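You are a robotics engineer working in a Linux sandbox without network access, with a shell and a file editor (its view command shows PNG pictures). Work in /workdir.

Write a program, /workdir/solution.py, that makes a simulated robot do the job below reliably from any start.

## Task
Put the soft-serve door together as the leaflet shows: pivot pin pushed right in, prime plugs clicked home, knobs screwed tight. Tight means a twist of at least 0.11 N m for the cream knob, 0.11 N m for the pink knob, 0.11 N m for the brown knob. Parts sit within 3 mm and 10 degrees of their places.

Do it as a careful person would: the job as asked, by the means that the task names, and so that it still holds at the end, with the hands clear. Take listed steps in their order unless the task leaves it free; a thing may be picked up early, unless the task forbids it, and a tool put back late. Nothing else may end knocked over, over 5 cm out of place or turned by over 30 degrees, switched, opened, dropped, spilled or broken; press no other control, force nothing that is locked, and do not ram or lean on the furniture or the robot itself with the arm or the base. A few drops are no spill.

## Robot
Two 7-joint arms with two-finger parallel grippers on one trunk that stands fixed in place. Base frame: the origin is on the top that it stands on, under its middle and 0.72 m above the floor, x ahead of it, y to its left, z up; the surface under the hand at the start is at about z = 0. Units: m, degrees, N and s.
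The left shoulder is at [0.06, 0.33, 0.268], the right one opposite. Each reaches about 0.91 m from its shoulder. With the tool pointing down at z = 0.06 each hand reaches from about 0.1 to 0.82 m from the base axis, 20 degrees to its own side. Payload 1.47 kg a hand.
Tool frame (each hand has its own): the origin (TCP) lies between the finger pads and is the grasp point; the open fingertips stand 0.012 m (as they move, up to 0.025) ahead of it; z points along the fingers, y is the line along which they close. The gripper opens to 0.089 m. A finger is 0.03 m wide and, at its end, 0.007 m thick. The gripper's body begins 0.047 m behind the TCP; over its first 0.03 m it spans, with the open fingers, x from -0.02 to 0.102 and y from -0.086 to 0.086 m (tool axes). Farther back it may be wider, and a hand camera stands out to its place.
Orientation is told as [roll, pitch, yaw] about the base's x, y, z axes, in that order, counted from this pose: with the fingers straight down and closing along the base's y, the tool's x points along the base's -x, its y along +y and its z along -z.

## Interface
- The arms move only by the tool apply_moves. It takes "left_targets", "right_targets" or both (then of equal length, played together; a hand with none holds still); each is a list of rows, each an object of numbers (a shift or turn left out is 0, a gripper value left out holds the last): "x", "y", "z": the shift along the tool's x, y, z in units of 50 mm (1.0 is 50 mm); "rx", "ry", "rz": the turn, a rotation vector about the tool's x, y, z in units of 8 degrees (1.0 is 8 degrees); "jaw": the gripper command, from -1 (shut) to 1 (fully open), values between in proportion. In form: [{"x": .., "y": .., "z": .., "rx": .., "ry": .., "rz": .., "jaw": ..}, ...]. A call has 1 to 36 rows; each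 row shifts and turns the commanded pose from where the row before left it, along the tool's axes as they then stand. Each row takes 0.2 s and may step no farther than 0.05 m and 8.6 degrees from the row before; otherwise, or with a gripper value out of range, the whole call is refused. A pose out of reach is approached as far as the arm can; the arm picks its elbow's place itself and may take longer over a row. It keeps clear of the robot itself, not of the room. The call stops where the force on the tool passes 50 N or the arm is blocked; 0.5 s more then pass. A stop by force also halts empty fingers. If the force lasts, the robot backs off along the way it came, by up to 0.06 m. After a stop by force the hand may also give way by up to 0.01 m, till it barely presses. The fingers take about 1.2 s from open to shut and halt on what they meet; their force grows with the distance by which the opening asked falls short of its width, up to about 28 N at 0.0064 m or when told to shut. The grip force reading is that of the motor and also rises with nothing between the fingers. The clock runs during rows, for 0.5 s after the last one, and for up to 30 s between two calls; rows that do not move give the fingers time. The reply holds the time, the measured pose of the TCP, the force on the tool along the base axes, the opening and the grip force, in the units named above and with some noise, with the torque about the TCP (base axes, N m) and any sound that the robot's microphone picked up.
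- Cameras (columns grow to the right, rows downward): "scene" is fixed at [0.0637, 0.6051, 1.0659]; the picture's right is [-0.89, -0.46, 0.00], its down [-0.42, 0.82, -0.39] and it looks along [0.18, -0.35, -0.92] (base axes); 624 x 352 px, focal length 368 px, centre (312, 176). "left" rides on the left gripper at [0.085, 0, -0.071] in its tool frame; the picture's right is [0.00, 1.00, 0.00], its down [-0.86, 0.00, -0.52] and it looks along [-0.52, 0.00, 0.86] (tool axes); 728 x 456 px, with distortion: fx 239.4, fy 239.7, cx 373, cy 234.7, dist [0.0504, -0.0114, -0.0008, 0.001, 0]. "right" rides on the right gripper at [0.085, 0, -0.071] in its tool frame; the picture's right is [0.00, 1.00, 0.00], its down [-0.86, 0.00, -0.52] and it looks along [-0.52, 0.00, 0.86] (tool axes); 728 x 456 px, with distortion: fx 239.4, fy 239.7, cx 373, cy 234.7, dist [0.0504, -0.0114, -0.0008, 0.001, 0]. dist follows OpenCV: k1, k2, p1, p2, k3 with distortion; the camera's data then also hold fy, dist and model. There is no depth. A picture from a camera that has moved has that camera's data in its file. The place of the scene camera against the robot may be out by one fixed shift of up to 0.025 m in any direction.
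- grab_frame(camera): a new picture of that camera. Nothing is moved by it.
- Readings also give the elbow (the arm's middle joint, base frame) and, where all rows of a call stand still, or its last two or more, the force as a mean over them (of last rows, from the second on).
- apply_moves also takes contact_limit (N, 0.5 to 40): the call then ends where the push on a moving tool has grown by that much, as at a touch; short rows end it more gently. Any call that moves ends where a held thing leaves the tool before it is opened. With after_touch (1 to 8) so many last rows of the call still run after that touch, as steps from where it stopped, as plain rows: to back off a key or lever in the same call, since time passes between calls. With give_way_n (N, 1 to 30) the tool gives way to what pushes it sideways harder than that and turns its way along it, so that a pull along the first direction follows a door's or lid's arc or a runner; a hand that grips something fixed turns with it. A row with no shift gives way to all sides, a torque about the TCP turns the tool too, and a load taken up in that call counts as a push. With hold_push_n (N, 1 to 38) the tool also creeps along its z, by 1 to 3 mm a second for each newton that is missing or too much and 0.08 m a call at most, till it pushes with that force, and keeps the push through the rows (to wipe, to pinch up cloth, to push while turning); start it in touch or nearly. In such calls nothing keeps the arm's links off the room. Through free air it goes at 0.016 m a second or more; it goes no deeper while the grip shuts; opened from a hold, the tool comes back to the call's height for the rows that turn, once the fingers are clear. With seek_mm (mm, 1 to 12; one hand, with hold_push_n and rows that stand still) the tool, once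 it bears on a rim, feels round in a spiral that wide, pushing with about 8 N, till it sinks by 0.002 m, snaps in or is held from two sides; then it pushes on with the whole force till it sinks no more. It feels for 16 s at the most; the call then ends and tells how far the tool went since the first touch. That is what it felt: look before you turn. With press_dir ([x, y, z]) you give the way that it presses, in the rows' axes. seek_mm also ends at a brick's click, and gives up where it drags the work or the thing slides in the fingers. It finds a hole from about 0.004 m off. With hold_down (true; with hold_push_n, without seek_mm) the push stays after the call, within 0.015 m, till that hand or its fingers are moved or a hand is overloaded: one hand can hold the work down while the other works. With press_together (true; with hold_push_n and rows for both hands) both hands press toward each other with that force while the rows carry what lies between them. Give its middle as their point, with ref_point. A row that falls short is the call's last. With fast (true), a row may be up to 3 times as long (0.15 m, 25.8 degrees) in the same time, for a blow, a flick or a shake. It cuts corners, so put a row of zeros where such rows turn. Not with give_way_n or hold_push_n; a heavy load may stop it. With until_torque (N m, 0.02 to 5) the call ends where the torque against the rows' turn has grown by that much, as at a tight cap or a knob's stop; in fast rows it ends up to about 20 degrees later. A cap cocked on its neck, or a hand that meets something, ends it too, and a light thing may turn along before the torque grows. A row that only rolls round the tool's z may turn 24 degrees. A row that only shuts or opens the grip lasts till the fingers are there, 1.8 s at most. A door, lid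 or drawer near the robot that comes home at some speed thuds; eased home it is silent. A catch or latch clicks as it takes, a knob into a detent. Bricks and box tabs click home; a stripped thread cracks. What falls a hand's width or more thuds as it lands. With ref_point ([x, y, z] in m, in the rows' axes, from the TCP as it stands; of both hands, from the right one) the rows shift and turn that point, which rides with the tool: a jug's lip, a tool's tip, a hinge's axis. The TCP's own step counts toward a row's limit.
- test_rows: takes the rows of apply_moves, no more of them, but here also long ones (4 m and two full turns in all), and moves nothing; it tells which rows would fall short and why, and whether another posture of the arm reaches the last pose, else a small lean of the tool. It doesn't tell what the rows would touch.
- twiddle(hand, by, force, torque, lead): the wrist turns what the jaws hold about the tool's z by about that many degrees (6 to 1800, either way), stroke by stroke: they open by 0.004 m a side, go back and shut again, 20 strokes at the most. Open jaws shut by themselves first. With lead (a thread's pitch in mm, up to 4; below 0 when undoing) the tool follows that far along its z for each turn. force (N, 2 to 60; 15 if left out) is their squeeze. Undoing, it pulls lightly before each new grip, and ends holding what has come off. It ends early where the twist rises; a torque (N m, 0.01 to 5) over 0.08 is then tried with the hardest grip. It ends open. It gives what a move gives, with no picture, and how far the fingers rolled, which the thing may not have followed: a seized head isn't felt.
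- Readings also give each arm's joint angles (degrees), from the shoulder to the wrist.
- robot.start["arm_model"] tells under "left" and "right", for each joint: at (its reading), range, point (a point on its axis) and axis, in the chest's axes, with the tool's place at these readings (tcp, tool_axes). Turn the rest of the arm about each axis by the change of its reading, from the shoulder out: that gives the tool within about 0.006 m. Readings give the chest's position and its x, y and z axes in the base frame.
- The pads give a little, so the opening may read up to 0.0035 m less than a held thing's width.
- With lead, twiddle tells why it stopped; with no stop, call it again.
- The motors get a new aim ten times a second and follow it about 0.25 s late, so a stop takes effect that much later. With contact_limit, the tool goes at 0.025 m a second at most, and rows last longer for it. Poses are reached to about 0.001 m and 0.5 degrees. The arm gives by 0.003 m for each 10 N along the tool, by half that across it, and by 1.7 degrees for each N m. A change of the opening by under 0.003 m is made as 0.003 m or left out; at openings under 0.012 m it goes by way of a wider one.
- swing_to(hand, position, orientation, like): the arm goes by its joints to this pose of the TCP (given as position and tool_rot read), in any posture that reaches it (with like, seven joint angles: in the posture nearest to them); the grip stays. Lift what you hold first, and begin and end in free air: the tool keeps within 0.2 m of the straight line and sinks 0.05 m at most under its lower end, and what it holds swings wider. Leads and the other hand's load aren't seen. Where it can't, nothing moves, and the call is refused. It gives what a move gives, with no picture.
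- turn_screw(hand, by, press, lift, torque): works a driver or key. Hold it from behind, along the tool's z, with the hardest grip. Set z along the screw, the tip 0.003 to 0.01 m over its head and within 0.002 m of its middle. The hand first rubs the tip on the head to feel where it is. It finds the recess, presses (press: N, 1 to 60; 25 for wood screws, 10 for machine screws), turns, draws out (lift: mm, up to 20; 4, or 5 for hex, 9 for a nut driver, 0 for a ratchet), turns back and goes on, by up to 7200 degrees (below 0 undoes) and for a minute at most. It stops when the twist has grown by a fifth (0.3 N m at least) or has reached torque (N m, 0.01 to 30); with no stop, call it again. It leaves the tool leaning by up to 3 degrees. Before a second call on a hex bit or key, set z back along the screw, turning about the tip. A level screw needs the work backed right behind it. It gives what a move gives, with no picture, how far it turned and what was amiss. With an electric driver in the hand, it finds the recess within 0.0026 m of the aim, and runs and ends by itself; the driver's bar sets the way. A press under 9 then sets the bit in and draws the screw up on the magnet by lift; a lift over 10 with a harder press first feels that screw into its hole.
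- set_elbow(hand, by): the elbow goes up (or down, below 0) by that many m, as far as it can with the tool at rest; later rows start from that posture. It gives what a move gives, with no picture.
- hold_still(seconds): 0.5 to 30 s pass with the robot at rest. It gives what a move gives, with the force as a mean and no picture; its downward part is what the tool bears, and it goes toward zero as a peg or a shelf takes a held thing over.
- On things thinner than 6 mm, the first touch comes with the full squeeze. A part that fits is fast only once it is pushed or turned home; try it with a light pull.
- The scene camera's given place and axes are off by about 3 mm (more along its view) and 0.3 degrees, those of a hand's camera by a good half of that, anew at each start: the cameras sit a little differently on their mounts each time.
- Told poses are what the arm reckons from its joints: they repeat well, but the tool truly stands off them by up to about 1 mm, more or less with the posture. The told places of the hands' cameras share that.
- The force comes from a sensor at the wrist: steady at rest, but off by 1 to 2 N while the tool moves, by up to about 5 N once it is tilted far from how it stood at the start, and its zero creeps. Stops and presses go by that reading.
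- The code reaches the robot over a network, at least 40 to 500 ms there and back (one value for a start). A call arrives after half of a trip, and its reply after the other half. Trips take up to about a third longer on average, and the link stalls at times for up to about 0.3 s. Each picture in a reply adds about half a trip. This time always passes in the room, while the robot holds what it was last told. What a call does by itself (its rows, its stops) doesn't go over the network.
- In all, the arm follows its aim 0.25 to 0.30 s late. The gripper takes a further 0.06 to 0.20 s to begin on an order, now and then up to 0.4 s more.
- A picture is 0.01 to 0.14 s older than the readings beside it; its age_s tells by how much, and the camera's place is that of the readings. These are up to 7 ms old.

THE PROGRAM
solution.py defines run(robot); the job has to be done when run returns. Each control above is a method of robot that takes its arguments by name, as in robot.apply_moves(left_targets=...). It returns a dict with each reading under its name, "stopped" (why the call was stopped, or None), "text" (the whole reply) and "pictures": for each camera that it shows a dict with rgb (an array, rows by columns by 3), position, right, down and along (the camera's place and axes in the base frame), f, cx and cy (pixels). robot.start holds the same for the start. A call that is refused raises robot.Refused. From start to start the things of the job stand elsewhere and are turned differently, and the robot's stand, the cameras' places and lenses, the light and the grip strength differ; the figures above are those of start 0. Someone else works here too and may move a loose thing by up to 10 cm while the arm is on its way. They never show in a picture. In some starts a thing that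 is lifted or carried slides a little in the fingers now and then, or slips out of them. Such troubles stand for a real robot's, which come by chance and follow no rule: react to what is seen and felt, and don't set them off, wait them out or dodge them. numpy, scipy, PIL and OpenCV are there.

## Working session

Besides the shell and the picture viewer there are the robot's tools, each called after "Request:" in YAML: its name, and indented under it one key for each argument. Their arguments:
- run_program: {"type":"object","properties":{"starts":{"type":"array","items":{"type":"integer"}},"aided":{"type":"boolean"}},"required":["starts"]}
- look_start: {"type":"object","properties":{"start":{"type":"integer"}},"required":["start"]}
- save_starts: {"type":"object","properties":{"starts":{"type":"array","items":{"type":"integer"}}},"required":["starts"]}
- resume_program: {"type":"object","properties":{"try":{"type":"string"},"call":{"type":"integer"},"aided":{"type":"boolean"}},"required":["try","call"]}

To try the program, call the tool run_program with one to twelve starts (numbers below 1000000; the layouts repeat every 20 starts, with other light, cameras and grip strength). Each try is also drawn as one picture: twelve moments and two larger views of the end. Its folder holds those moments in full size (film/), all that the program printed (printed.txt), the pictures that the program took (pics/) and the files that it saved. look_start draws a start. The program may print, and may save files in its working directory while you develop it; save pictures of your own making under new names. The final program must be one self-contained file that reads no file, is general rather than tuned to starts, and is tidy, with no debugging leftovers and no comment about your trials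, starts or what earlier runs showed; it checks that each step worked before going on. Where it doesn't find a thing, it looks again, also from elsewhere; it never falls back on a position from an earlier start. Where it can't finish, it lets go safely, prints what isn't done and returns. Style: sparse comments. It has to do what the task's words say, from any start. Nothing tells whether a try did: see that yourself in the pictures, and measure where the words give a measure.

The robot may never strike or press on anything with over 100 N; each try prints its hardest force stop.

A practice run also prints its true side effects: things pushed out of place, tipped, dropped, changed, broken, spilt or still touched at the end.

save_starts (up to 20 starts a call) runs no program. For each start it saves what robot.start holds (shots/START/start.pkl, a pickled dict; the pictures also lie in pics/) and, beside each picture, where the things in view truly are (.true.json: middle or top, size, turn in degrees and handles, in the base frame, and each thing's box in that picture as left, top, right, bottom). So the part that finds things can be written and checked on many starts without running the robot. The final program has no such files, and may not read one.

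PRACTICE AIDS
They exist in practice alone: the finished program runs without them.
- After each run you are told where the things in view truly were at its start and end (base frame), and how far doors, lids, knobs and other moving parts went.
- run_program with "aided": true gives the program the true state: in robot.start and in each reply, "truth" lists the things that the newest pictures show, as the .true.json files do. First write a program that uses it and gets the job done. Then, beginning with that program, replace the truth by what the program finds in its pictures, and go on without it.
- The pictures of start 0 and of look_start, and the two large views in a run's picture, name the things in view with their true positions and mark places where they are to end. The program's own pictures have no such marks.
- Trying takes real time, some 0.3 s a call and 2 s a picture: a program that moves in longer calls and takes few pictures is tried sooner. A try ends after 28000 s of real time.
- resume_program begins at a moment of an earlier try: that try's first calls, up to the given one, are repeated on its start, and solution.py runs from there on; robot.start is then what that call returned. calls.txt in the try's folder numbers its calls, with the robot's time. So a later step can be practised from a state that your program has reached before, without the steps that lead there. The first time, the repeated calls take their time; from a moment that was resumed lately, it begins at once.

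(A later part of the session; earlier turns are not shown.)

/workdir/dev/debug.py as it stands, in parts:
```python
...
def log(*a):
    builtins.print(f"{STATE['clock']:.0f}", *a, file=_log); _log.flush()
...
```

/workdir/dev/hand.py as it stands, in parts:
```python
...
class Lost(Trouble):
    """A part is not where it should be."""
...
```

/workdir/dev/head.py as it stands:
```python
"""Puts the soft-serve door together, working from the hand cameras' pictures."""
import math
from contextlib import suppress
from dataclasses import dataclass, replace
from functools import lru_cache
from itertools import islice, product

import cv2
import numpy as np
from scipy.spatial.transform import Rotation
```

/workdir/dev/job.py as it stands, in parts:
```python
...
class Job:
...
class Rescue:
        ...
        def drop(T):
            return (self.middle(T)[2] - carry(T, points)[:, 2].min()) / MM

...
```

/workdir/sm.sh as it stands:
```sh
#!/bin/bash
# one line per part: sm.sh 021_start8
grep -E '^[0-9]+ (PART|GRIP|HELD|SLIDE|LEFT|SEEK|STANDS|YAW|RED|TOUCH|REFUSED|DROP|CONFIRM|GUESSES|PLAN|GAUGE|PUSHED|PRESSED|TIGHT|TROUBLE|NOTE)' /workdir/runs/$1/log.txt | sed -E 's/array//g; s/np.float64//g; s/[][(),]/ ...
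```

Request:
run_program:
  starts: [102,112,121,122,14,48]
  aided: true

```text
start 102: the program ran to its end; ended at 1436 s after 737 calls; force stops 0; side effects: none; picture: runs/050_start102/film.png
truly, at the start (base frame, m): spout seal middle [0.232, 0.609, 0.021], turned -89.0 degrees; spout liner middle [0.119, 0.591, 0.052], turned -83.0 degrees; draw valve middle [0.064, 0.584, 0.048], turned -83.0 degrees; draw lever middle [0.213, -0.021, 0.042], turned -115.0 degrees; spout seal middle [0.232, 0.554, 0.021], turned -89.0 degrees; spout liner middle [0.126, 0.536, 0.052], turned -83.0 degrees; draw valve middle [0.071, 0.529, 0.048], turned -83.0 degrees; draw lever middle [0.19, -0.071, 0.042], turned -115.0 degrees; spout seal middle [0.233, 0.499, 0.021], turned -89.0 degrees; spout liner middle [0.132, 0.481, 0.052], turned -83.0 degrees; draw valve middle [0.078, 0.475, 0.048], turned -83.0 degrees; draw lever middle [0.166, -0.121, 0.042], turned -115.0 degrees; pivot pin middle [0.287, -0.121, 0.032], turned -12.0 degrees; vanilla card middle [0.109, -0.077, 0.045], turned -115.0 degrees; chocolate card middle [0.143, -0.005, 0.045], turned -115.0 degrees; cream knob middle [0.239, -0.094, 0.039], turned -115.0 degrees
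truly, at the end (base frame, m): spout seal middle [0.236, 0.305, 0.124], turned -93.0 degrees; spout liner middle [0.236, 0.305, 0.091], turned -91.0 degrees; draw valve middle [0.236, 0.304, 0.122], turned -92.0 degrees; draw lever middle [0.219, 0.305, 0.173], turned -91.0 degrees; spout seal middle [0.236, 0.249, 0.124], turned -93.0 degrees; spout liner middle [0.236, 0.25, 0.091], turned -93.0 degrees; draw valve middle [0.236, 0.249, 0.122], turned -94.0 degrees; draw lever middle [0.218, 0.25, 0.173], turned -91.0 degrees; spout liner middle [0.235, 0.195, 0.091], turned -121.0 degrees; draw valve middle [0.236, 0.194, 0.122], turned -93.0 degrees; draw lever middle [0.219, 0.195, 0.173], turned -91.0 degrees; pivot pin middle [0.203, 0.236, 0.147], turned -178.0 degrees; vanilla card middle [0.278, 0.305, 0.152], turned -90.0 degrees; chocolate card middle [0.278, 0.195, 0.152], turned -90.0 degrees; cream knob middle [0.203, 0.305, 0.221], turned -91.0 degrees; pink knob middle [0.203, 0.25, 0.221], turned -91.0 degrees

start 112: the program ran to its end; ended at 1702 s after 767 calls; force stops 0; side effects: none; picture: runs/050_start112/film.png
truly, at the start (base frame, m): spout seal middle [0.325, 0.109, 0.021], turned -84.0 degrees; spout liner middle [0.237, 0.13, 0.052], turned -102.0 degrees; draw valve middle [0.183, 0.141, 0.048], turned -102.0 degrees; draw lever middle [0.285, -0.44, 0.042], turned -92.0 degrees; spout seal middle [0.331, 0.055, 0.021], turned -84.0 degrees; spout liner middle [0.225, 0.076, 0.052], turned -102.0 degrees; draw valve middle [0.171, 0.088, 0.048], turned -102.0 degrees; draw lever middle [0.283, -0.495, 0.042], turned -92.0 degrees; spout seal middle [0.337, 0.0, 0.021], turned -84.0 degrees; spout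 liner middle [0.214, 0.022, 0.052], turned -102.0 degrees; draw valve middle [0.16, 0.034, 0.048], turned -102.0 degrees; draw lever middle [0.282, -0.55, 0.042], turned -92.0 degrees; pivot pin middle [0.393, -0.501, 0.032], turned 12.0 degrees; vanilla card middle [0.212, -0.533, 0.045], turned -92.0 degrees; chocolate card middle [0.214, -0.453, 0.045], turned -92.0 degrees; cream knob middle [0.338, -0.497, 0.039], turned -92.0 degrees
truly, at the end (base frame, m): spout seal middle [0.236, -0.195, 0.124], turned -95.0 degrees; spout liner middle [0.236, -0.195, 0.091], turned -95.0 degrees; draw valve middle [0.236, -0.196, 0.122], turned -94.0 degrees; draw lever middle [0.218, -0.196, 0.173], turned -93.0 degrees; spout seal middle [0.235, -0.249, 0.124], turned -83.0 degrees; spout liner middle [0.236, -0.25, 0.091], turned -76.0 degrees; draw valve middle [0.236, -0.251, 0.122], turned -94.0 degrees; draw lever middle [0.219, -0.25, 0.173], turned -91.0 degrees; spout seal middle [0.235, -0.305, 0.124], turned -89.0 degrees; spout liner middle [0.236, -0.305, 0.091], turned -101.0 degrees; draw valve middle [0.236, -0.306, 0.122], turned -94.0 degrees; draw lever middle [0.219, -0.305, 0.173], turned -91.0 degrees; pivot pin middle [0.203, -0.263, 0.147], turned 1.0 degrees; vanilla card middle [0.278, -0.195, 0.152], turned -90.0 degrees; chocolate card middle [0.278, -0.305, 0.152], turned -90.0 degrees; cream knob middle [0.203, -0.195, 0.221], turned -93.0 degrees

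start 121: the program ran to its end; ended at 1450 s after 777 calls; force stops 0; side effects: none; picture: runs/050_start121/film.png
truly, at the start (base frame, m): spout seal middle [0.327, 0.556, 0.021], turned -109.0 degrees; spout liner middle [0.108, 0.602, 0.052], turned -76.0 degrees; draw valve middle [0.055, 0.589, 0.048], turned -76.0 degrees; draw lever middle [0.201, 0.009, 0.042], turned -77.0 degrees; spout seal middle [0.309, 0.504, 0.021], turned -109.0 degrees; spout liner middle [0.121, 0.549, 0.052], turned -76.0 degrees; draw valve middle [0.067, 0.536, 0.048], turned -76.0 degrees; draw lever middle [0.213, -0.044, 0.042], turned -77.0 degrees; spout seal middle [0.291, 0.452, 0.021], turned -109.0 degrees; spout liner middle [0.134, 0.495, 0.052], turned -76.0 degrees; draw valve middle [0.08, 0.482, 0.048], turned -76.0 degrees; draw lever middle [0.225, -0.098, 0.042], turned -77.0 degrees; pivot pin middle [0.321, -0.023, 0.032], turned 26.0 degrees; vanilla card middle [0.153, -0.099, 0.045], turned -77.0 degrees; chocolate card middle [0.136, -0.021, 0.045], turned -77.0 degrees; cream knob middle [0.266, -0.032, 0.039], turned -77.0 degrees
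truly, at the end (base frame, m): spout seal middle [0.235, 0.305, 0.124], turned -93.0 degrees; spout liner middle [0.236, 0.305, 0.091], turned -103.0 degrees; draw valve middle [0.236, 0.304, 0.122], turned -94.0 degrees; draw lever middle [0.218, 0.304, 0.173], turned -91.0 degrees; spout seal middle [0.236, 0.249, 0.124], turned -90.0 degrees; spout liner middle [0.236, 0.25, 0.091], turned -101.0 degrees; draw valve middle [0.236, 0.249, 0.122], turned -94.0 degrees; draw lever middle [0.219, 0.249, 0.173], turned -92.0 degrees; spout seal middle [0.236, 0.195, 0.124], turned -100.0 degrees; spout liner middle [0.236, 0.195, 0.091], turned -83.0 degrees; draw valve middle [0.236, 0.194, 0.122], turned -93.0 degrees; draw lever middle [0.219, 0.195, 0.173], turned -91.0 degrees; pivot pin middle [0.203, 0.236, 0.147], turned 179.0 degrees; vanilla card middle [0.278, 0.304, 0.152], turned -90.0 degrees; chocolate card middle [0.278, 0.195, 0.152], turned -90.0 degrees; cream knob middle [0.203, 0.305, 0.221], turned -91.0 degrees

start 122: the program ran to its end; ended at 1557 s after 766 calls; force stops 0; side effects: none; picture: runs/050_start122/film.png
truly, at the start (base frame, m): spout seal middle [0.232, 0.609, 0.021], turned -89.0 degrees; spout liner middle [0.119, 0.59, 0.052], turned -83.0 degrees; draw valve middle [0.065, 0.584, 0.048], turned -83.0 degrees; draw lever middle [0.213, -0.021, 0.042], turned -115.0 degrees; spout seal middle [0.233, 0.554, 0.021], turned -89.0 degrees; spout liner middle [0.126, 0.536, 0.052], turned -83.0 degrees; draw valve middle [0.071, 0.529, 0.048], turned -83.0 degrees; draw lever middle [0.19, -0.071, 0.042], turned -115.0 degrees; spout seal middle [0.233, 0.499, 0.021], turned -89.0 degrees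; spout liner middle [0.133, 0.481, 0.052], turned -83.0 degrees; draw valve middle [0.078, 0.475, 0.048], turned -83.0 degrees; draw lever middle [0.166, -0.121, 0.042], turned -115.0 degrees; pivot pin middle [0.287, -0.121, 0.032], turned -12.0 degrees; cream knob middle [0.239, -0.095, 0.039], turned -115.0 degrees; pink knob middle [0.215, -0.144, 0.039], turned -115.0 degrees; brown knob middle [0.262, -0.045, 0.039], turned -115.0 degrees
truly, at the end (base frame, m): spout seal middle [0.236, 0.304, 0.124], turned -91.0 degrees; spout liner middle [0.236, 0.305, 0.091], turned -94.0 degrees; draw valve middle [0.236, 0.304, 0.122], turned -94.0 degrees; draw lever middle [0.219, 0.305, 0.173], turned -91.0 degrees; spout seal middle [0.236, 0.25, 0.124], turned -91.0 degrees; spout liner middle [0.235, 0.249, 0.091], turned -90.0 degrees; draw valve middle [0.236, 0.249, 0.122], turned -94.0 degrees; draw lever middle [0.219, 0.249, 0.173], turned -92.0 degrees; spout seal middle [0.236, 0.195, 0.124], turned -101.0 degrees; spout liner middle [0.236, 0.195, 0.091], turned -122.0 degrees; draw valve middle [0.236, 0.194, 0.122], turned -92.0 degrees; draw lever middle [0.219, 0.195, 0.173], turned -91.0 degrees; pivot pin middle [0.203, 0.237, 0.147], turned 180.0 degrees; vanilla card middle [0.278, 0.305, 0.152], turned -90.0 degrees; chocolate card middle [0.278, 0.195, 0.152], turned -90.0 degrees; cream knob middle [0.203, 0.305, 0.221], turned -91.0 degrees

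start 14: the program ran to its end; ended at 1469 s after 777 calls; force stops 0; side effects: none; picture: runs/050_start14/film.png
truly, at the start (base frame, m): spout seal middle [0.327, 0.18, 0.021], turned -89.0 degrees; spout liner middle [0.188, 0.196, 0.052], turned -71.0 degrees; draw valve middle [0.136, 0.178, 0.048], turned -71.0 degrees; draw lever middle [0.21, -0.424, 0.042], turned -71.0 degrees; spout seal middle [0.327, 0.125, 0.021], turned -89.0 degrees; spout liner middle [0.206, 0.144, 0.052], turned -71.0 degrees; draw valve middle [0.154, 0.126, 0.048], turned -71.0 degrees; draw lever middle [0.227, -0.476, 0.042], turned -71.0 degrees; spout seal middle [0.328, 0.07, 0.021], turned -89.0 degrees; spout liner middle [0.224, 0.091, 0.052], turned -71.0 degrees; draw valve middle [0.172, 0.074, 0.048], turned -71.0 degrees; draw lever middle [0.245, -0.528, 0.042], turned -71.0 degrees; pivot pin middle [0.332, -0.444, 0.032], turned 33.0 degrees; vanilla card middle [0.173, -0.537, 0.045], turned -71.0 degrees; chocolate card middle [0.148, -0.461, 0.045], turned -71.0 degrees; cream knob middle [0.279, -0.458, 0.039], turned -71.0 degrees
truly, at the end (base frame, m): spout seal middle [0.236, -0.095, 0.124], turned -91.0 degrees; spout liner middle [0.235, -0.095, 0.091], turned -60.0 degrees; draw valve middle [0.236, -0.096, 0.122], turned -93.0 degrees; draw lever middle [0.219, -0.096, 0.173], turned -93.0 degrees; spout seal middle [0.236, -0.151, 0.124], turned -90.0 degrees; spout liner middle [0.236, -0.15, 0.091], turned -93.0 degrees; draw valve middle [0.236, -0.151, 0.122], turned -93.0 degrees; draw lever middle [0.218, -0.15, 0.173], turned -92.0 degrees; spout seal middle [0.236, -0.205, 0.124], turned 90.0 degrees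; spout liner middle [0.236, -0.205, 0.091], turned -93.0 degrees; draw valve middle [0.236, -0.206, 0.122], turned -93.0 degrees; draw lever middle [0.218, -0.205, 0.173], turned -91.0 degrees; pivot pin middle [0.203, -0.164, 0.147], turned 180.0 degrees; vanilla card middle [0.278, -0.095, 0.152], turned -90.0 degrees; chocolate card middle [0.278, -0.205, 0.152], turned -90.0 degrees; cream knob middle [0.203, -0.095, 0.221], turned -92.0 degrees

start 48: the program ran to its end; ended at 1647 s after 760 calls; force stops 0; side effects: none; picture: runs/050_start48/film.png
truly, at the start (base frame, m): spout seal middle [0.384, 0.522, 0.021], turned -95.0 degrees; spout liner middle [0.125, 0.579, 0.052], turned -89.0 degrees; draw valve middle [0.07, 0.578, 0.048], turned -89.0 degrees; draw lever middle [0.23, -0.028, 0.042], turned -88.0 degrees; spout seal middle [0.379, 0.467, 0.021], turned -95.0 degrees; spout liner middle [0.126, 0.524, 0.052], turned -89.0 degrees; draw valve middle [0.071, 0.523, 0.048], turned -89.0 degrees; draw lever middle [0.233, -0.083, 0.042], turned -88.0 degrees; spout seal middle [0.375, 0.412, 0.021], turned -95.0 degrees; spout liner middle [0.127, 0.469, 0.052], turned -89.0 degrees; draw valve middle [0.072, 0.468, 0.048], turned -89.0 degrees; draw lever middle [0.235, -0.138, 0.042], turned -88.0 degrees; pivot pin middle [0.342, -0.082, 0.032], turned 16.0 degrees; vanilla card middle [0.164, -0.126, 0.045], turned -88.0 degrees; chocolate card middle [0.161, -0.046, 0.045], turned -88.0 degrees; cream knob middle [0.287, -0.081, 0.039], turned -88.0 degrees
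truly, at the end (base frame, m): spout seal middle [0.235, 0.305, 0.124], turned -95.0 degrees; spout liner middle [0.236, 0.305, 0.091], turned -84.0 degrees; draw valve middle [0.236, 0.304, 0.122], turned -94.0 degrees; draw lever middle [0.219, 0.305, 0.173], turned -92.0 degrees; spout seal middle [0.236, 0.25, 0.124], turned -92.0 degrees; spout liner middle [0.236, 0.25, 0.091], turned -93.0 degrees; draw valve middle [0.236, 0.249, 0.122], turned -94.0 degrees; draw lever middle [0.218, 0.25, 0.173], turned -91.0 degrees; spout seal middle [0.236, 0.195, 0.124], turned -91.0 degrees; spout liner middle [0.236, 0.195, 0.091], turned -120.0 degrees; draw valve middle [0.236, 0.194, 0.122], turned -93.0 degrees; draw lever middle [0.219, 0.195, 0.173], turned -91.0 degrees; pivot pin middle [0.203, 0.236, 0.147], turned 167.0 degrees; vanilla card middle [0.279, 0.305, 0.152], turned -90.0 degrees; chocolate card middle [0.278, 0.194, 0.152], turned -90.0 degrees; cream knob middle [0.203, 0.305, 0.221], turned -91.0 degrees
```

```bash
cd /workdir; cat > ex.sh <<'E'
#!/bin/bash
# only parts with something unusual
for d in /workdir/runs/$1_*; do echo "# ${d##*_} snaps $(grep -c 'heard.*snap' $d/log.txt) tight $(grep -c ' TIGHT' $d/log.txt) thuds $(grep -c 'thud' $d/log.txt) $(tail -3 $d/printed.txt 2>/dev/null | tr '\n' ' ')"; W=9000 /workdir/sm.sh ${d##*/} | grep -E 'NOTE|TROUBLE|stuck|GAUGE|TOUCH|CONFIRM|SLIDE' | sed -E 's/GRIP[^|]*\|//g; s/REFUSED[^|]*/R/g; s/CONFIRM/C/g; s/GUESSES ([-0-9.]*)[^|]*/G\1/g; s/PLAN/P/g; s/HELD (stuck|low)[^|]*\|//g; s/\|\|/|/g; s/(R\|)+/R|/g; s/NOTE //g; s/(C 0\.[0-9]+) -?[0-9]+ -?[0-9]+ (-?[0-9]+ [0-9]+) e /\1 \2 e/g; s/(P [a-z]+ [0-9.]+ [0-9]+) -?[0-9]+ -?[0-9]+ [0-9]+ (-?[0-9]+ -?[0-9]+) -?[0-9]+ [-0-9.]+ [-0-9.]+ ?\|/\1 \2|/g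; s/(P [a-z]+) [0-9]+ -?[0-9]+ [0-9]+ (-?[0-9]+ -?[0-9]+) -?[0-9]+\.?\|/\1> \2|/g; s/PRESSED[^|]*\|//g' | cut -c1-${W:-400}; done
E
chmod +x ex.sh; ./ex.sh 050
```

```text
# start102 snaps 2 tight 3 thuds 0 
r lever:|H -0.6 -2.2 1.4 5 1|SLIDE 0 0 0 0 0 6.5 0.38 0.53|L 14.9|SEEK -0.2|S 1.5 0.59 0.59 218 195 173 -90 0|
# start112 snaps 2 tight 3 thuds 0 
m lever:|H -0.4 0.7 11.4 -2 0|SLIDE 0 0 -10 0 0 0 0.37 0.46 0.39|L 5.3|SEEK 1.6|SEEK 1.7|H -1.1 0.6 3.1 -2 5|SLIDE 0 0 0 0 0 -4.5 0.41 0.44 0.5|SLIDE -3.9 -0.3 0.2 -0.4 5 0 0.53 0.59|L 15.7|SEEK 1.5|SEEK 1.7|H -1.1 -0.1 2 -1 6|SLIDE -5.8 -0.5 0.4 -0.6 7.5 0 0.43 0.5 0.44|SLIDE 0 0 0 0 0 -3 0.53 0.59|L 4.6|SEEK 1.0|S 0.5 0.56 0.56 219 -251 173 -90 0|
# start121 snaps 2 tight 3 thuds 0 
l liner:|H -0.1 -0.9 3.9 -9 0|SLIDE 0 0 -4.5 0 0 0 0.22 0.46|L 60.7|SEEK 53.9|SEEK -5.3|S -1 0.82 0.82 235 304 91 -100 0|
v card:H -0.3 -0.4 5.9 0 0|L 6.3|SEEK 6.3|H 0.7 0.1 11.7 0 2|GAUGE 12.4 False|L -0.2|S 0.5 0.74 0.74 278 304 152 -90 0|
# start122 snaps 2 tight 3 thuds 0 
l lever:|H 0.7 -1.1 0.4 5 1|L 20.8|SEEK 2.9|SEEK 2.9|H -0.4 -1.8 -1 4 4|SLIDE 0 0 0 0 0 3 0.29 0.41|L 21.0|SEEK 2.9|SEEK 0.3|S 1 0.78 0.78 218 305 173 -90 0|
# start14 snaps 2 tight 3 thuds 0 
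r seal:|it is not in the fingers|C 0.95 22 178 e2|P home 6 19 -2 0|P home> 0 0|H -0.3 0.9 1.1 103 1|L 2.9|RED 561 -0.8 0.5|
# start48 snaps 2 tight 3 thuds 0 
r valve:H 2.5 -0.3 3 -4 1|SLIDE 0 0 -4.5 0 0 0 0.34 0.54|L -0.4|S 0.5 0.87 0.87 235 195 122 -95 0|YAW -3.5|S 1 0.79 0.79 235 195 122 -92 0|YAW -1.4|
l lever:|H 0.1 -0.9 0.7 4 1|L 21.5|SEEK 21.2|H -1 -1.8 1.7 8 3|SLIDE 0 0 0 0 0 6 0.33 0.33 0.42|L 21.2|SEEK 3.5|SEEK 0.3|S 0 0.72 0.72 218 306 173 -90 0|
```

```bash
cd /workdir; cat > dev/e27.py <<'E'


_take = Job.take
CHANCE = dict(seal=.05, liner=.15, valve=.2, lever=.5, pin=.7, card=.7, plug=.3, knob=.35)
_done = set()
def _bad(job, part, T):
    grip = _take(job, part, T)
    if part not in _done:
        _done.add(part)
        rng = np.random.default_rng(int(abs(T[0, 3]) * 1e8))
        if rng.uniform() < CHANCE[part.sort]:
            drop(job, part, grip, part.seat, rng); job.robot.hold_still(seconds=1)
            raise Lost('dropped on purpose')
    return grip
Job.take = _bad
E
./mk.sh head.py debug.py vision.py models.py search.py hand.py job.py e27.py
```

```text
(no output)
```

Request:
run_program:
  starts: [48,51,14,21,43,45]
  aided: true

```text
start 48: the program crashed; ended at 2850 s after 1571 calls; force stops 0; side effects: none; picture: runs/051_start48/film.png
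truly, at the start (base frame, m): spout seal middle [0.384, 0.522, 0.021], turned -95.0 degrees; spout liner middle [0.125, 0.579, 0.052], turned -89.0 degrees; draw valve middle [0.07, 0.578, 0.048], turned -89.0 degrees; draw lever middle [0.23, -0.028, 0.042], turned -88.0 degrees; spout seal middle [0.379, 0.467, 0.021], turned -95.0 degrees; spout liner middle [0.126, 0.524, 0.052], turned -89.0 degrees; draw valve middle [0.071, 0.523, 0.048], turned -89.0 degrees; draw lever middle [0.233, -0.083, 0.042], turned -88.0 degrees; spout seal middle [0.375, 0.412, 0.021], turned -95.0 degrees; spout liner middle [0.127, 0.469, 0.052], turned -89.0 degrees; draw valve middle [0.072, 0.468, 0.048], turned -89.0 degrees; draw lever middle [0.235, -0.138, 0.042], turned -88.0 degrees; pivot pin middle [0.342, -0.082, 0.032], turned 16.0 degrees; vanilla card middle [0.164, -0.126, 0.045], turned -88.0 degrees; chocolate card middle [0.161, -0.046, 0.045], turned -88.0 degrees; cream knob middle [0.287, -0.081, 0.039], turned -88.0 degrees
truly, at the end (base frame, m): draw valve middle [0.236, 0.304, 0.122], turned -90.0 degrees; draw lever middle [0.218, 0.305, 0.173], turned -90.0 degrees; draw valve middle [0.236, 0.25, 0.122], turned -90.0 degrees; vanilla card middle [0.278, 0.305, 0.152], turned -90.0 degrees; chocolate card middle [0.278, 0.194, 0.152], turned -90.0 degrees; cream knob middle [0.287, -0.081, 0.039], turned -87.0 degrees; pink knob middle [0.289, -0.136, 0.039], turned -88.0 degrees; brown knob middle [0.285, -0.026, 0.039], turned -88.0 degrees; prime plug middle [0.237, 0.352, 0.123], turned -89.0 degrees; prime plug middle [0.584, 0.669, 0.009], turned -1.0 degrees; seal rest middle [0.379, 0.467, 0.01], turned -95.0 degrees; door leaflet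 middle [0.568, 0.3, 0.133], turned -83.0 degrees
Stopped before the right plug was fitted: all attempts failed.
Not done: right plug, cream knob, pink knob, brown knob
Traceback (most recent call last):
  File "solution.py", line 1695, in run
    job.fit_part(job.todo[0])
    ~~~~~~~~~~~~^^^^^^^^^^^^^
  File "solution.py", line 1391, in fit_part
    raise Trouble('all attempts failed')
<run_path>.Trouble: all attempts failed

During handling of the above exception, another exception occurred:

Traceback (most recent call last):
  File "solution.py", line 1701, in run
    job.hand.look(); tag('trouble', part=job.todo[0].name); job.hand.rise(); job.held or job.hand.jaws(89); job.overview()  # dev
                                                                                                            ~~~~~~~~~~~~^^
  File "solution.py", line 967, in overview
    if hand.travel(at(x, middle + y, 360, 180) @ DOWN):
       ~~~~~~~~~~~^^^^^^^^^^^^^^^^^^^^^^^^^^^^^^^^^^^^
  File "solution.py", line 798, in travel
    if not self.swing(lifted_to(goal, max(CRUISE, height(goal)))):
           ~~~~~~~~~~^^^^^^^^^^^^^^^^^^^^^^^^^^^^^^^^^^^^^^^^^^^^
  File "solution.py", line 745, in swing
    self.note(self.robot.swing_to(hand=self.side, position=goal[:3, 3].tolist(), orientation=angles.tolist(),
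    ~~~~~~~~~^^^^^^^^^^^^^^^^^^^^^^^^^^^^^^^^^^^^^^^^^^^^^^^^^^^^^^^^^^^^^^^^^^^^^^^^^^^^^^^^^^^^^^^^^^^^^^^^
  File "solution.py", line 705, in note
    raise Lost('it slipped out of the fingers')
<run_path>.Lost: it slipped out of the fingers

start 51: the program ran to its end; ended at 2359 s after 1309 calls; force stops 0; side effects: ss lever0 was dropped, not set down; ss lever2 was dropped, not set down; ss lever1 was dropped, not set down; picture: runs/051_start51/film.png
truly, at the start (base frame, m): spout seal middle [0.334, 0.102, 0.021], turned -94.0 degrees; spout liner middle [0.239, 0.134, 0.052], turned -93.0 degrees; draw valve middle [0.184, 0.136, 0.048], turned -93.0 degrees; draw lever middle [0.154, -0.511, 0.042], turned -90.0 degrees; spout seal middle [0.33, 0.047, 0.021], turned -94.0 degrees; spout liner middle [0.237, 0.079, 0.052], turned -93.0 degrees; draw valve middle [0.182, 0.081, 0.048], turned -93.0 degrees; draw lever middle [0.154, -0.566, 0.042], turned -90.0 degrees; spout seal middle [0.327, -0.008, 0.021], turned -94.0 degrees; spout liner middle [0.234, 0.024, 0.052], turned -93.0 degrees; draw valve middle [0.179, 0.026, 0.048], turned -93.0 degrees; draw lever middle [0.154, -0.621, 0.042], turned -90.0 degrees; pivot pin middle [0.264, -0.569, 0.032], turned 14.0 degrees; vanilla card middle [0.084, -0.606, 0.045], turned -90.0 degrees; chocolate card middle [0.084, -0.526, 0.045], turned -90.0 degrees; cream knob middle [0.209, -0.566, 0.039], turned -90.0 degrees
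truly, at the end (base frame, m): spout seal middle [0.235, -0.195, 0.124], turned -88.0 degrees; spout liner middle [0.235, -0.195, 0.091], turned -84.0 degrees; draw valve middle [0.236, -0.195, 0.122], turned -92.0 degrees; draw lever middle [0.219, -0.195, 0.173], turned -89.0 degrees; spout seal middle [0.234, -0.25, 0.124], turned -75.0 degrees; spout liner middle [0.235, -0.25, 0.091], turned -78.0 degrees; draw valve middle [0.236, -0.249, 0.122], turned -90.0 degrees; draw lever middle [0.218, -0.25, 0.173], turned -90.0 degrees; spout seal middle [0.235, -0.304, 0.124], turned -91.0 degrees; spout liner middle [0.235, -0.305, 0.091], turned -91.0 degrees; draw valve middle [0.236, -0.304, 0.122], turned -90.0 degrees; draw lever middle [0.224, -0.556, 0.022], turned -65.0 degrees; pivot pin middle [0.264, -0.569, 0.032], turned 14.0 degrees; vanilla card middle [0.083, -0.606, 0.045], turned -90.0 degrees; chocolate card middle [0.084, -0.526, 0.045], turned -90.0 degrees; cream knob middle [0.209, -0.566, 0.039], turned -90.0 degrees
Stopped before the right lever was fitted: it lies where the fingers cannot take it.
Not done: right lever, pivot pin, vanilla card, chocolate card, left plug, right plug, cream knob, pink knob, brown knob

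start 14: the program ran to its end; ended at 1112 s after 828 calls; force stops 0; side effects: none; picture: runs/051_start14/film.png
truly, at the start (base frame, m): spout seal middle [0.327, 0.18, 0.021], turned -89.0 degrees; spout liner middle [0.188, 0.196, 0.052], turned -71.0 degrees; draw valve middle [0.136, 0.178, 0.048], turned -71.0 degrees; draw lever middle [0.21, -0.424, 0.042], turned -71.0 degrees; spout seal middle [0.327, 0.125, 0.021], turned -89.0 degrees; spout liner middle [0.206, 0.144, 0.052], turned -71.0 degrees; draw valve middle [0.154, 0.126, 0.048], turned -71.0 degrees; draw lever middle [0.227, -0.476, 0.042], turned -71.0 degrees; spout seal middle [0.328, 0.07, 0.021], turned -89.0 degrees; spout liner middle [0.224, 0.091, 0.052], turned -71.0 degrees; draw valve middle [0.172, 0.074, 0.048], turned -71.0 degrees; draw lever middle [0.245, -0.528, 0.042], turned -71.0 degrees; pivot pin middle [0.332, -0.444, 0.032], turned 33.0 degrees; vanilla card middle [0.173, -0.537, 0.045], turned -71.0 degrees; chocolate card middle [0.148, -0.461, 0.045], turned -71.0 degrees; cream knob middle [0.279, -0.458, 0.039], turned -71.0 degrees
truly, at the end (base frame, m): spout seal middle [0.236, -0.095, 0.124], turned -93.0 degrees; spout liner middle [0.236, -0.095, 0.091], turned -58.0 degrees; draw valve middle [0.235, -0.095, 0.122], turned -91.0 degrees; draw lever middle [0.219, -0.095, 0.173], turned -89.0 degrees; spout seal middle [0.236, -0.15, 0.124], turned -88.0 degrees; spout liner middle [0.235, -0.15, 0.091], turned -90.0 degrees; draw valve middle [0.236, -0.15, 0.122], turned -90.0 degrees; draw lever middle [0.218, -0.149, 0.173], turned -90.0 degrees; spout seal middle [0.236, -0.205, 0.124], turned -90.0 degrees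; spout liner middle [0.235, -0.205, 0.091], turned -98.0 degrees; draw valve middle [0.235, -0.205, 0.122], turned -90.0 degrees; draw lever middle [0.219, -0.205, 0.173], turned -90.0 degrees; pivot pin middle [0.448, -0.398, 0.006], turned -112.0 degrees; vanilla card middle [0.173, -0.537, 0.045], turned -71.0 degrees; chocolate card middle [0.148, -0.461, 0.045], turned -71.0 degrees; cream knob middle [0.279, -0.458, 0.039], turned -71.0 degrees
Stopped before the pivot pin was fitted: the grip missed it.
Not done: pivot pin, vanilla card, chocolate card, left plug, right plug, cream knob, pink knob, brown knob

start 21: the program ran to its end; ended at 1410 s after 907 calls; force stops 0; side effects: none; picture: runs/051_start21/film.png
truly, at the start (base frame, m): spout seal middle [0.327, 0.556, 0.021], turned -109.0 degrees; spout liner middle [0.108, 0.602, 0.052], turned -76.0 degrees; draw valve middle [0.055, 0.589, 0.048], turned -76.0 degrees; draw lever middle [0.201, 0.009, 0.042], turned -77.0 degrees; spout seal middle [0.309, 0.504, 0.021], turned -109.0 degrees; spout liner middle [0.121, 0.549, 0.052], turned -76.0 degrees; draw valve middle [0.067, 0.536, 0.048], turned -76.0 degrees; draw lever middle [0.213, -0.044, 0.042], turned -77.0 degrees; spout seal middle [0.291, 0.452, 0.021], turned -109.0 degrees; spout liner middle [0.134, 0.495, 0.052], turned -76.0 degrees; draw valve middle [0.08, 0.482, 0.048], turned -76.0 degrees; draw lever middle [0.225, -0.098, 0.042], turned -77.0 degrees; pivot pin middle [0.321, -0.023, 0.032], turned 26.0 degrees; vanilla card middle [0.153, -0.099, 0.045], turned -77.0 degrees; chocolate card middle [0.136, -0.021, 0.045], turned -77.0 degrees; cream knob middle [0.266, -0.032, 0.039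], turned -77.0 degrees
truly, at the end (base frame, m): spout seal middle [0.235, 0.305, 0.124], turned -90.0 degrees; spout liner middle [0.235, 0.305, 0.091], turned -88.0 degrees; draw valve middle [0.235, 0.305, 0.122], turned -91.0 degrees; draw lever middle [0.219, 0.304, 0.173], turned -90.0 degrees; spout seal middle [0.235, 0.249, 0.124], turned -90.0 degrees; spout liner middle [0.235, 0.251, 0.091], turned -90.0 degrees; draw valve middle [0.235, 0.251, 0.122], turned -92.0 degrees; draw lever middle [0.218, 0.25, 0.173], turned -89.0 degrees; spout seal middle [0.235, 0.195, 0.124], turned -113.0 degrees; spout liner middle [0.235, 0.195, 0.091], turned -99.0 degrees; draw valve middle [0.236, 0.195, 0.122], turned -91.0 degrees; draw lever middle [0.219, 0.194, 0.173], turned -90.0 degrees; pivot pin middle [0.319, -0.025, 0.032], turned -168.0 degrees; vanilla card middle [0.152, -0.098, 0.045], turned -78.0 degrees; chocolate card middle [0.135, -0.021, 0.045], turned -78.0 degrees; cream knob middle [0.266, -0.033, 0.039], turned -78.0 degrees
Stopped before the pivot pin was fitted: it is out of reach.
Not done: pivot pin, vanilla card, chocolate card, left plug, right plug, cream knob, pink knob, brown knob

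start 43: the program ran to its end; ended at 1285 s after 745 calls; force stops 0; side effects: none; picture: runs/051_start43/film.png
truly, at the start (base frame, m): spout seal middle [0.344, 0.632, 0.021], turned -114.0 degrees; spout liner middle [0.194, 0.575, 0.052], turned -108.0 degrees; draw valve middle [0.142, 0.592, 0.048], turned -108.0 degrees; draw lever middle [0.167, -0.015, 0.042], turned -75.0 degrees; spout seal middle [0.321, 0.582, 0.021], turned -114.0 degrees; spout liner middle [0.177, 0.523, 0.052], turned -108.0 degrees; draw valve middle [0.125, 0.54, 0.048], turned -108.0 degrees; draw lever middle [0.181, -0.068, 0.042], turned -75.0 degrees; spout seal middle [0.298, 0.532, 0.021], turned -114.0 degrees; spout liner middle [0.16, 0.471, 0.052], turned -108.0 degrees; draw valve middle [0.108, 0.488, 0.048], turned -108.0 degrees; draw lever middle [0.196, -0.121, 0.042], turned -75.0 degrees; pivot pin middle [0.288, -0.042, 0.032], turned 29.0 degrees; vanilla card middle [0.124, -0.126, 0.045], turned -75.0 degrees; chocolate card middle [0.103, -0.049, 0.045], turned -75.0 degrees; cream knob middle [0.234, -0.054, 0.039], turned -75.0 degrees
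truly, at the end (base frame, m): spout seal middle [0.235, 0.306, 0.124], turned -79.0 degrees; spout liner middle [0.235, 0.305, 0.091], turned -77.0 degrees; draw valve middle [0.236, 0.305, 0.122], turned -91.0 degrees; draw lever middle [0.495, 0.649, 0.023], turned 30.0 degrees; spout seal middle [0.236, 0.25, 0.124], turned -88.0 degrees; spout liner middle [0.236, 0.25, 0.091], turned -90.0 degrees; draw valve middle [0.236, 0.251, 0.122], turned -90.0 degrees; draw lever middle [0.181, -0.068, 0.042], turned -75.0 degrees; spout seal middle [0.236, 0.194, 0.124], turned -151.0 degrees; spout liner middle [0.236, 0.195, 0.091], turned -120.0 degrees; draw valve middle [0.236, 0.196, 0.122], turned -90.0 degrees; draw lever middle [0.196, -0.121, 0.042], turned -75.0 degrees; pivot pin middle [0.288, -0.042, 0.032], turned 30.0 degrees; vanilla card middle [0.124, -0.126, 0.045], turned -75.0 degrees; chocolate card middle [0.103, -0.049, 0.045], turned -75.0 degrees; cream knob middle [0.234, -0.054, 0.039], turned -75.0 degrees
Stopped before the left lever was fitted: the fingers met something on their way to it.
Not done: left lever, middle lever, right lever, pivot pin, vanilla card, chocolate card, left plug, right plug, cream knob, pink knob, brown knob

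start 45: the program ran to its end; ended at 2291 s after 1277 calls; force stops 0; side effects: none; picture: runs/051_start45/film.png
truly, at the start (base frame, m): spout seal middle [0.384, 0.039, 0.021], turned -109.0 degrees; spout liner middle [0.215, 0.117, 0.052], turned -88.0 degrees; draw valve middle [0.16, 0.115, 0.048], turned -88.0 degrees; draw lever middle [0.192, -0.467, 0.042], turned -98.0 degrees; spout seal middle [0.366, -0.013, 0.021], turned -109.0 degrees; spout liner middle [0.217, 0.062, 0.052], turned -88.0 degrees; draw valve middle [0.162, 0.06, 0.048], turned -88.0 degrees; draw lever middle [0.184, -0.522, 0.042], turned -98.0 degrees; spout seal middle [0.348, -0.064, 0.021], turned -109.0 degrees; spout liner middle [0.219, 0.007, 0.052], turned -88.0 degrees; draw valve middle [0.164, 0.005, 0.048], turned -88.0 degrees; draw lever middle [0.176, -0.576, 0.042], turned -98.0 degrees; pivot pin middle [0.292, -0.541, 0.032], turned 5.0 degrees; vanilla card middle [0.108, -0.551, 0.045], turned -98.0 degrees; chocolate card middle [0.12, -0.472, 0.045], turned -98.0 degrees; cream knob middle [0.238, -0.53, 0.039], turned -98.0 degrees
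truly, at the end (base frame, m): spout seal middle [0.235, -0.194, 0.124], turned -86.0 degrees; spout liner middle [0.235, -0.195, 0.091], turned -84.0 degrees; draw valve middle [0.236, -0.195, 0.122], turned -91.0 degrees; draw lever middle [0.218, -0.194, 0.173], turned -90.0 degrees; spout seal middle [0.234, -0.25, 0.124], turned -91.0 degrees; spout liner middle [0.235, -0.25, 0.091], turned -89.0 degrees; draw valve middle [0.235, -0.25, 0.122], turned 89.0 degrees; draw lever middle [0.218, -0.249, 0.173], turned -90.0 degrees; spout seal middle [0.235, -0.306, 0.124], turned -88.0 degrees; spout liner middle [0.235, -0.305, 0.091], turned -91.0 degrees; draw valve middle [0.236, -0.304, 0.122], turned -90.0 degrees; draw lever middle [0.218, -0.305, 0.173], turned -90.0 degrees; pivot pin middle [0.203, -0.263, 0.147], turned 180.0 degrees; vanilla card middle [0.278, -0.195, 0.152], turned -90.0 degrees; chocolate card middle [0.278, -0.305, 0.152], turned 90.0 degrees; cream knob middle [0.239, -0.53, 0.039], turned -99.0 degrees
Stopped before the right plug was fitted: the fingers met something on their way to it.
Not done: right plug, cream knob, pink knob, brown knob
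```

```bash
cd /workdir; sed -i 's/s\/NOTE \/\/g;/s\/NOTE dropped on purpose\\|\/\/g; s\/NOTE \/\/g;/' ex.sh; sed -i "s/s\/NOTE dropped on purpose|\/\/g/s\/NOTE dropped on purpose.\/\/g/" ex.sh; W=560 ./ex.sh 051
```

```text
# start14 snaps 0 tight 0 thuds 1 Stopped before the pivot pin was fitted: the grip missed it. Not done: pivot pin, vanilla card, chocolate card, left plug, right plug, cream knob, pink knob, brown knob 
p pin:DROP 0.48|C 0.41|R|G0.3|C 0.5 135 90 e342|C 0.43|R|C 0|it was not found again|C 0.08|R|G0.3|C 0.51 134 90 e342|C 0.49 133 90 e340|R|C 0|it was not found again|C 0.34|R|G0.3|C 0.5 135 89 e339|P lie 6 6 6 0|the grip missed it|C 0.42|C 0.4|R|G0.3|C 0.51 124 97 e329|it lies where the fingers cannot take it|C 0.09|R|G0.3|C 0.54 134 90 e322|P lie 6 6 18 0|the grip missed it|C 0.52 134 90 e316|P lie 6 6 6 0|the grip missed it|C 0.52 134 90 e316|P lie 6 6 -24 0|the grip missed it|C 0.51 134 90 e316|P lie 6 6 6 0|the grip missed it|TROUBLE the grip missed i
# start21 snaps 0 tight 0 thuds 4 Stopped before the pivot pin was fitted: it is out of reach. Not done: pivot pin, vanilla card, chocolate card, left plug, right plug, cream knob, pink knob, brown knob 
l liner:|DROP 0.63|C 0.86 51 0 e1|H -0.3 -0.3 -0.8 1 0|L -0.4|S 0 0.88 0.88 235 305 91 -89 0|
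l valve:|DROP 0.17|C 0.22|G1.8|C 0.85 11 86 e2|P home 6 25 -8 39|P home> 0 -47|H -0.3 -0.9 0.2 -178 1|L 0.8|C 0.85 48 1 e1|H -0.5 -0.5 -0.3 3 0|L 0.2|S 0 0.71 0.71 235 306 122 -87 0|YAW 3.0|S 0 0.87 0.87 235 305 122 -90 0|YAW -0.6|
m lever:|DROP 0.62|C 0.76 27 78 e1|P stand 6 11 7 -30|TOUCH 26|the fingers met something on their way to it|C 0.81 25 82 e1|P home 2.5 11 22 -37|P home> 0 43|H 0.4 -0.3 1.2 -2 0|SLIDE 0 0 0 0 0 -4 0.29 0.45|L 10.0|SEEK 0.3|C 0.81 41 0 e1|H -0.8 -0.4 0 1 0|L 0.1|S 0.5 0.81 0.81 218 250 173 -89 0|
r lever:|DROP 0.25|C 0.76 7 92 e1|P home 6 11 -9 47|P home> 0 -46|H -0.2 -0.5 0.2 1 2|L 9.3|SEEK 7.4|SEEK 5.5|SEEK 2.8|C 0.81 21 95 e2|P lie 6 11 6 0|P lie> 0 0|C 0.72 7 93 e1|P home 2.5 11 0 47|R|P stand> 0 -46|C 0.66 35 0 e1|P home 6 11 0 0|P home> 0 0|H -0.4 0.2 0.4 -1 0|L 1.1|C 0.81 41 0 e1|H 0.4 -0.2 0.6 -4 1|L 20.7|SEEK 14.9|SEEK 3.7|SEEK 0.1|S -2 0.79 0.79 219 194 173 -90 0|
p pin:|DROP 0.36|C 0.75 32 90 e1|P home 6 6 -12 15|P home> -16 15|H 0.5 -0.7 0 -92 91|L -0.5|C 0.75 32 90 e1|TROUBLE it is out of reach|
# start43 snaps 0 tight 0 thuds 3 Stopped before the left lever was fitted: the fingers met something on their way to it. Not done: left lever, middle lever, right lever, pivot pin, vanilla card, chocolate card, left plug, right plug, cream knob, pink knob, brown knob 
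r seal:|DROP 0.09|C 0.97 18 164 e1|P home 6 19 -8 -15|the grip missed it|C 0.98 14 1 e2|P home 2.5 19 0 -30|P home> 0 -30|H 0.7 -0.3 0.3 141 3|L 0.8|RED 576 0.8 0.5|
l valve:|DROP 0.04|C 0.84 48 1 e1|H 0.4 -0.7 -0.6 -1 0|L -0.2|S -1 0.63 0.63 236 305 122 -91 0|YAW -1.7|
l lever:|DROP 0.91|C 0.34|G0.5|C 0.39|C 0.33|C 0.34|it was not found again|C 0.16|G0.5|C 0.39|C 0.34|C 0.44|it was not found again|C 0.55 23 94 e2|P lie 6 17 0 0|P lie> 0 0|C 0.66 23 94 e2|P home 2.5 11 0 47|TOUCH 220|the fingers met something on their way to it|C 0.65 24 95 e2|P home 2.5 11 0 47|TOUCH 217|the fingers met something on their way to it|C 0.69 23 94 e1|P stand 2.5 11 0 47|TOUCH 217|the fingers met something on their way to it|C 0.67 24 94 e2|P stand 2.5 11 17 46|TOUCH 216|the fingers met something on their way to it|C 0.68 23 94 e1|P home 2
# start45 snaps 1 tight 0 thuds 5 Stopped before the right plug was fitted: the fingers met something on their way to it. Not done: right plug, cream knob, pink knob, brown knob 
m valve:|DROP 0.85|C 0.8 51 84 e2|P home 6 25 0 -39|P home> 0 45|H 3 -0.2 0.9 180 1|L 0.6|C 0.82 47 0 e1|H -0.2 0 0.1 179 1|L -0.1|S 1 0.78 0.78 235 -250 122 89 0|YAW -0.9|
p pin:|DROP 0.77|C 0.76 35 83 e1|P home 6 6 0 0|P home> 0 7|H 0.1 0.5 0 -90 90|SLIDE 0 0 17.5 0 0 0 0.33 0.33|L 0.7|C 0.79 32 90 e1|P home 6 6 0 0|P home> 0 0|H -0.1 -0.6 0.6 -90 90|L 1.1|C 0.83 32 90 e1|H 0.2 -0.5 0.9 -90 90|L 1.1|PUSHED -0.8 -0.2 0.1 -0.2 0.5 0.2|S 0 0.68 0.68 203 -263 147 180 90|
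v card:DROP 0.41|C 0.64 45 0 e1|H -1.5 -0.4 -0.2 0 0|L 11.6|SEEK 0.3|S 0 0.81 0.81 278 -195 152 -90 0|
c card:DROP 0.82|C 0.46 21 88 e172|G1.7|C 0.7 12 91 e2|P lie 6 60 -1 -15|the grip missed it|C 0.79 12 90 e1|P lie 2.5 60 0 -15|P lie> 0 -27|C 0.79 1 90 e2|P home 2.5 50 1 47|P home> 0 -43|H -0.6 -0.4 1.6 0 1|L 12.2|SEEK -0.4|S -4.5 0.79 0.56 280 -305 152 90 5|S 0 0.84 0.84 278 -305 152 90 0|
r plug:|DROP 0.76|C 0.17|G0.5|C 0|C 0.54 496 -540 18 84 e|C 0.33|it was not found again|C 0.15|G0.4|C 0.55 496 -541 17 83 e|P stand 2.5 18 0 -39|TOUCH 53|the fingers met something on their way to it|C 0.47 525 -543 22 72 e|P stand 2.5 18 7 -30|TOUCH 11|the fingers met something on their way to it|C 0.45 575 -555 28 51 e|P stand 2.5 18 0 30|R|P stand 2.5 18 5 15|TOUCH 15|the fingers met something on their way to it|C 0.2|C 0.14|G0.4|C 0.64 574 -517 24 12 e|P stand 2.5 18 0 0|TOUCH 19|the fingers met something on their way to it|C 0.21|C 0.16|G0.4|C 0.66 5
# start48 snaps 1 tight 0 thuds 4   File "solution.py", line 705, in note     raise Lost('it slipped out of the fingers') <run_path>.Lost: it slipped out of the fingers 
m valve:DROP 0.94|C 0.1|G1.5|C 0.79 11 86 e2|P home 6 25 30 -35|P home> 0 47|H 1.1 -0.1 -0.4 4 0|L 0.7|C 0.76 47 0 e1|H -0.6 -0.2 -0.8 0 0|L -0.5|S -0.5 0.79 0.79 236 250 122 -90 0|YAW 0.2|
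p pin:|DROP 0.8|C 0.36|G2.6|C 0.71 17 84 e2|P lie 6 6 0 0|P lie> 0 -6|C 0.69 6 88 e1|P home 6 6 0 0|P home> 0 -2|H 0.2 0 -0.6 -90 90|L 0.1|C 0.77 33 90 e1|H 0.1 -0.7 1.4 -90 90|L 1.8|PUSHED -0.5 -1 -0.7 0.2 0.2 0.1|S -0.5 0.66 0.66 203 237 147 180 90|
v card:H -1.1 0.2 7.3 0 1|L 6.8|SEEK 6.7|H -1.1 0 6.5 0 1|GAUGE 7.1 False|L 10.7|SEEK -0.2|S -0.5 0.81 0.81 278 305 152 -90 0|
r plug:DROP 0.32|C 0.26|G0.2|C 0.34|C 0.49 280 294 125 90 e|C 0.48 276 294 132 101 e|it was not found again|C 0.14|G0.2|C 0.35|C 0.42|C 0.36|it was not found again|C 0.12|G0.4|C 0.43|C 0.34|C 0.4|it was not found again|C 0.18|G0.3|C 0.39|C 0.32|C 0.46 279 294 127 93 e|it was not found again|C 0.7 20 573 50 92 e|P lie 6 18 0 0|P lie> 0 -12|C 0.7 398 648 9 86 e|P stand 2.5 18 -8 -39|P stand> 0 47|C 0.77 398 648 20 1 e|P stand 6 18 1 0|P stand> 0 1|C 0.74 396 650 21 1 e|P stand 6 18 0 0|P stand> 0 1|C 0.71 396 651 21 1 e|P stand 6 18 0 -15|P stand> 0 -14|C 
# start51 snaps 0 tight 0 thuds 4 Stopped before the right lever was fitted: it lies where the fingers cannot take it. Not done: right lever, pivot pin, vanilla card, chocolate card, left plug, right plug, cream knob, pink knob, brown knob 
l lever:DROP 0.94|C 0.72 14 80 e1|P stand 2.5 11 0 -30|TOUCH 11|the fingers met something on their way to it|C 0.71 14 80 e1|P stand 2.5 11 -7 -30|P stand> 0 50|C 0.67 36 1 e1|P home 6 11 0 -15|P home> 0 -16|H 0.2 0.2 -0.3 0 1|L 1.2|C 0.78 41 0 e1|H -0.2 0.3 0.3 -1 0|L 20.6|SEEK -0.6|S -1.5 0.61 0.61 219 -195 173 -89 0|
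m lever:|DROP 0.2|C 0.52 54 23 e9|G0.5|C 0.39|C 0.4|C 0.44|it was not found again|C 0.78 54 59 e0|P home 2.5 11 0 30|TOUCH 17|the fingers met something on their way to it|C 0.82 53 59 e1|P home 2.5 11 0 -30|TOUCH 17|the fingers met something on their way to it|C 0.8 54 59 e1|P stand 6 11 -5 -15|P home> 0 44|H 4.5 0.2 -0.3 6 15|it is not in the fingers|C 0.77 38 97 e1|P stand 6 11 -9 -47|TOUCH 5|the fingers met something on their way to it|C 0.75 37 97 e1|P lie 6 6 0 0|P lie> 0 3|C 0.64 24 94 e1|P home 6 11 0 47|P home> 0 -47|H -2.2 -0.2 1 1 1|L 9.1|it sl
r lever:|DROP 0.83|C 0.2|G0.7|C 0.77 22 94 e1|it lies where the fingers cannot take it|C 0.22|G0.7|C 0.42|C 0.47 135 81 e63|C 0.45 134 53 e83|it was not found again|C 0.21|G0.8|C 0.76 22 94 e1|it lies where the fingers cannot take it|C 0.23|G0.8|C 0.76 22 95 e1|it lies where the fingers cannot take it|C 0.19|G0.7|C 0.75 23 94 e1|it lies where the fingers cannot take it|C 0.22|G0.7|C 0.4|C 0.5 142 73 e73|P lie 6 6 -4 0|the grip missed it|C 0.4|C 0.22|G0.8|C 0.76 22 94 e1|it lies where the fingers cannot take it|C 0.2|G0.7|C 0.77 23 93 e1|it lies where the
```

```bash
cd /workdir; ls runs/051_start43; grep -nB6 -A2 'TOUCH 220' runs/051_start43/log.txt | cut -c1-260; tail -12 runs/051_start21/log.txt | head -0; grep -nB12 'TROUBLE' runs/051_start21/log.txt | cut -c1-230
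```

```text
calls.txt
film
film.png
log.txt
pics
printed.txt
rec.pkl
solution.py
657-1044 CONFIRM 0.66 [494. 650.  23.] 94 e 2
658-1044 PLAN home 2.5 11 [503. 635.  29.  -0.  47. -59.] [-11.   -4.5]
659-1048     jaws<retrieve [493.8 650.9 107.7  -0.1  -0.1 -73.6] w 20.5 0.0 F [-0.5, 0.0, -0.5] q [-36  21  -1 110   0  49  70] 
660-1050     move<rise [493.4 650.9 329.2  -0.1  -0.1 -73.7] w 20.5 0.0 F [-0.4, -0.3, -1.4] q [-35  12  -2  85   0  83  69] 
661-1052     swing<travel<retrieve [503.  634.9 329.6   0.   46.9 -59. ] w 20.5 0.1 F [-1.0, 0.1, -0.6] q [-14  16  -3  89 -44  90 111] 
662-1057     move<retrieve [503.4 635.1 249.    0.   46.6 -59.1] w 20.5 0.0 F [-1.6, 0.1, 0.9] q [-17  19   0  98 -46  82 119] stopped in row 3 (left hand): CONTACT
663:1057 TOUCH 220
664-1058     move<retrieve [503.  634.9 268.6  -0.   46.9 -59.1] w 20.5 0.2 F [-1.1, 0.2, -1.0] q [-17  18   0  96 -45  84 117] 
665-1058 NOTE the fingers met something on their way to it
963-1374     swing<travel<close_ups [318.7 -23.9 330.4  -0.2   0.1  56.1] w 88.8 0.2 F [-0.2, -0.8, -0.2] q [ 53  -8   1 109   0  79 -70] hardest press of base, trunk or arm so far: 41 N
964-1376     move<travel [318.9 -23.6 131.8  -0.1  -0.   56.2] w 88.8 0.0 F [0.2, -0.8, 0.1] q [ 51   2   2 132   0  46 -70] hardest press of base, trunk or arm so far: 41 N
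965-1376     picture 170
966-1378     move<rise [318.4 -23.4 329.8  -0.2   0.1  56.2] w 88.8 0.1 F [0.4, -0.8, -0.3] q [ 50  -8   4 109   0  79 -70] hardest press of base, trunk or arm so far: 41 N
967-1380     swing<travel<close_ups [318.9 -23.6 330.3  -0.2   0.1 126.5] w 88.8 0.1 F [-0.1, -0.9, 0.1] q [ 50  -8   3 109   0  79   0] hardest press of base, trunk or arm so far: 41 N
968-1382     move<travel [319.4 -23.9 132.7  -0.1   0.  126.4] w 88.8 0.1 F [0.4, -0.5, 0.4] q [ 49   2   5 132   0  46   0] hardest press of base, trunk or arm so far: 41 N
969-1382     picture 171
970-1384     move<rise [319.1 -23.4 329.5  -0.2  -0.  126.3] w 88.8 0.0 F [-0.4, -1.2, 0.1] q [ 48  -8   6 109   1  79   0] hardest press of base, trunk or arm so far: 41 N
971-1386     swing<travel<close_ups [ 318.8  -23.7  329.3   -0.1   -0.  -163.5] w 88.8 0.1 F [0.3, -0.6, -0.1] q [ 49  -8   4 109   0  79  70] hardest press of base, trunk or arm so far: 41 N
972-1388     move<travel [ 319.7  -24.5  131.7   -0.2   -0.  -163.6] w 88.8 0.0 F [0.1, -0.8, -0.1] q [ 48   2   6 132   0  47  70] hardest press of base, trunk or arm so far: 41 N
973-1388     picture 172
974-1388 CONFIRM 0.75 [320. -25.  32.] 90 e 1
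975:1388 TROUBLE it is out of reach
```

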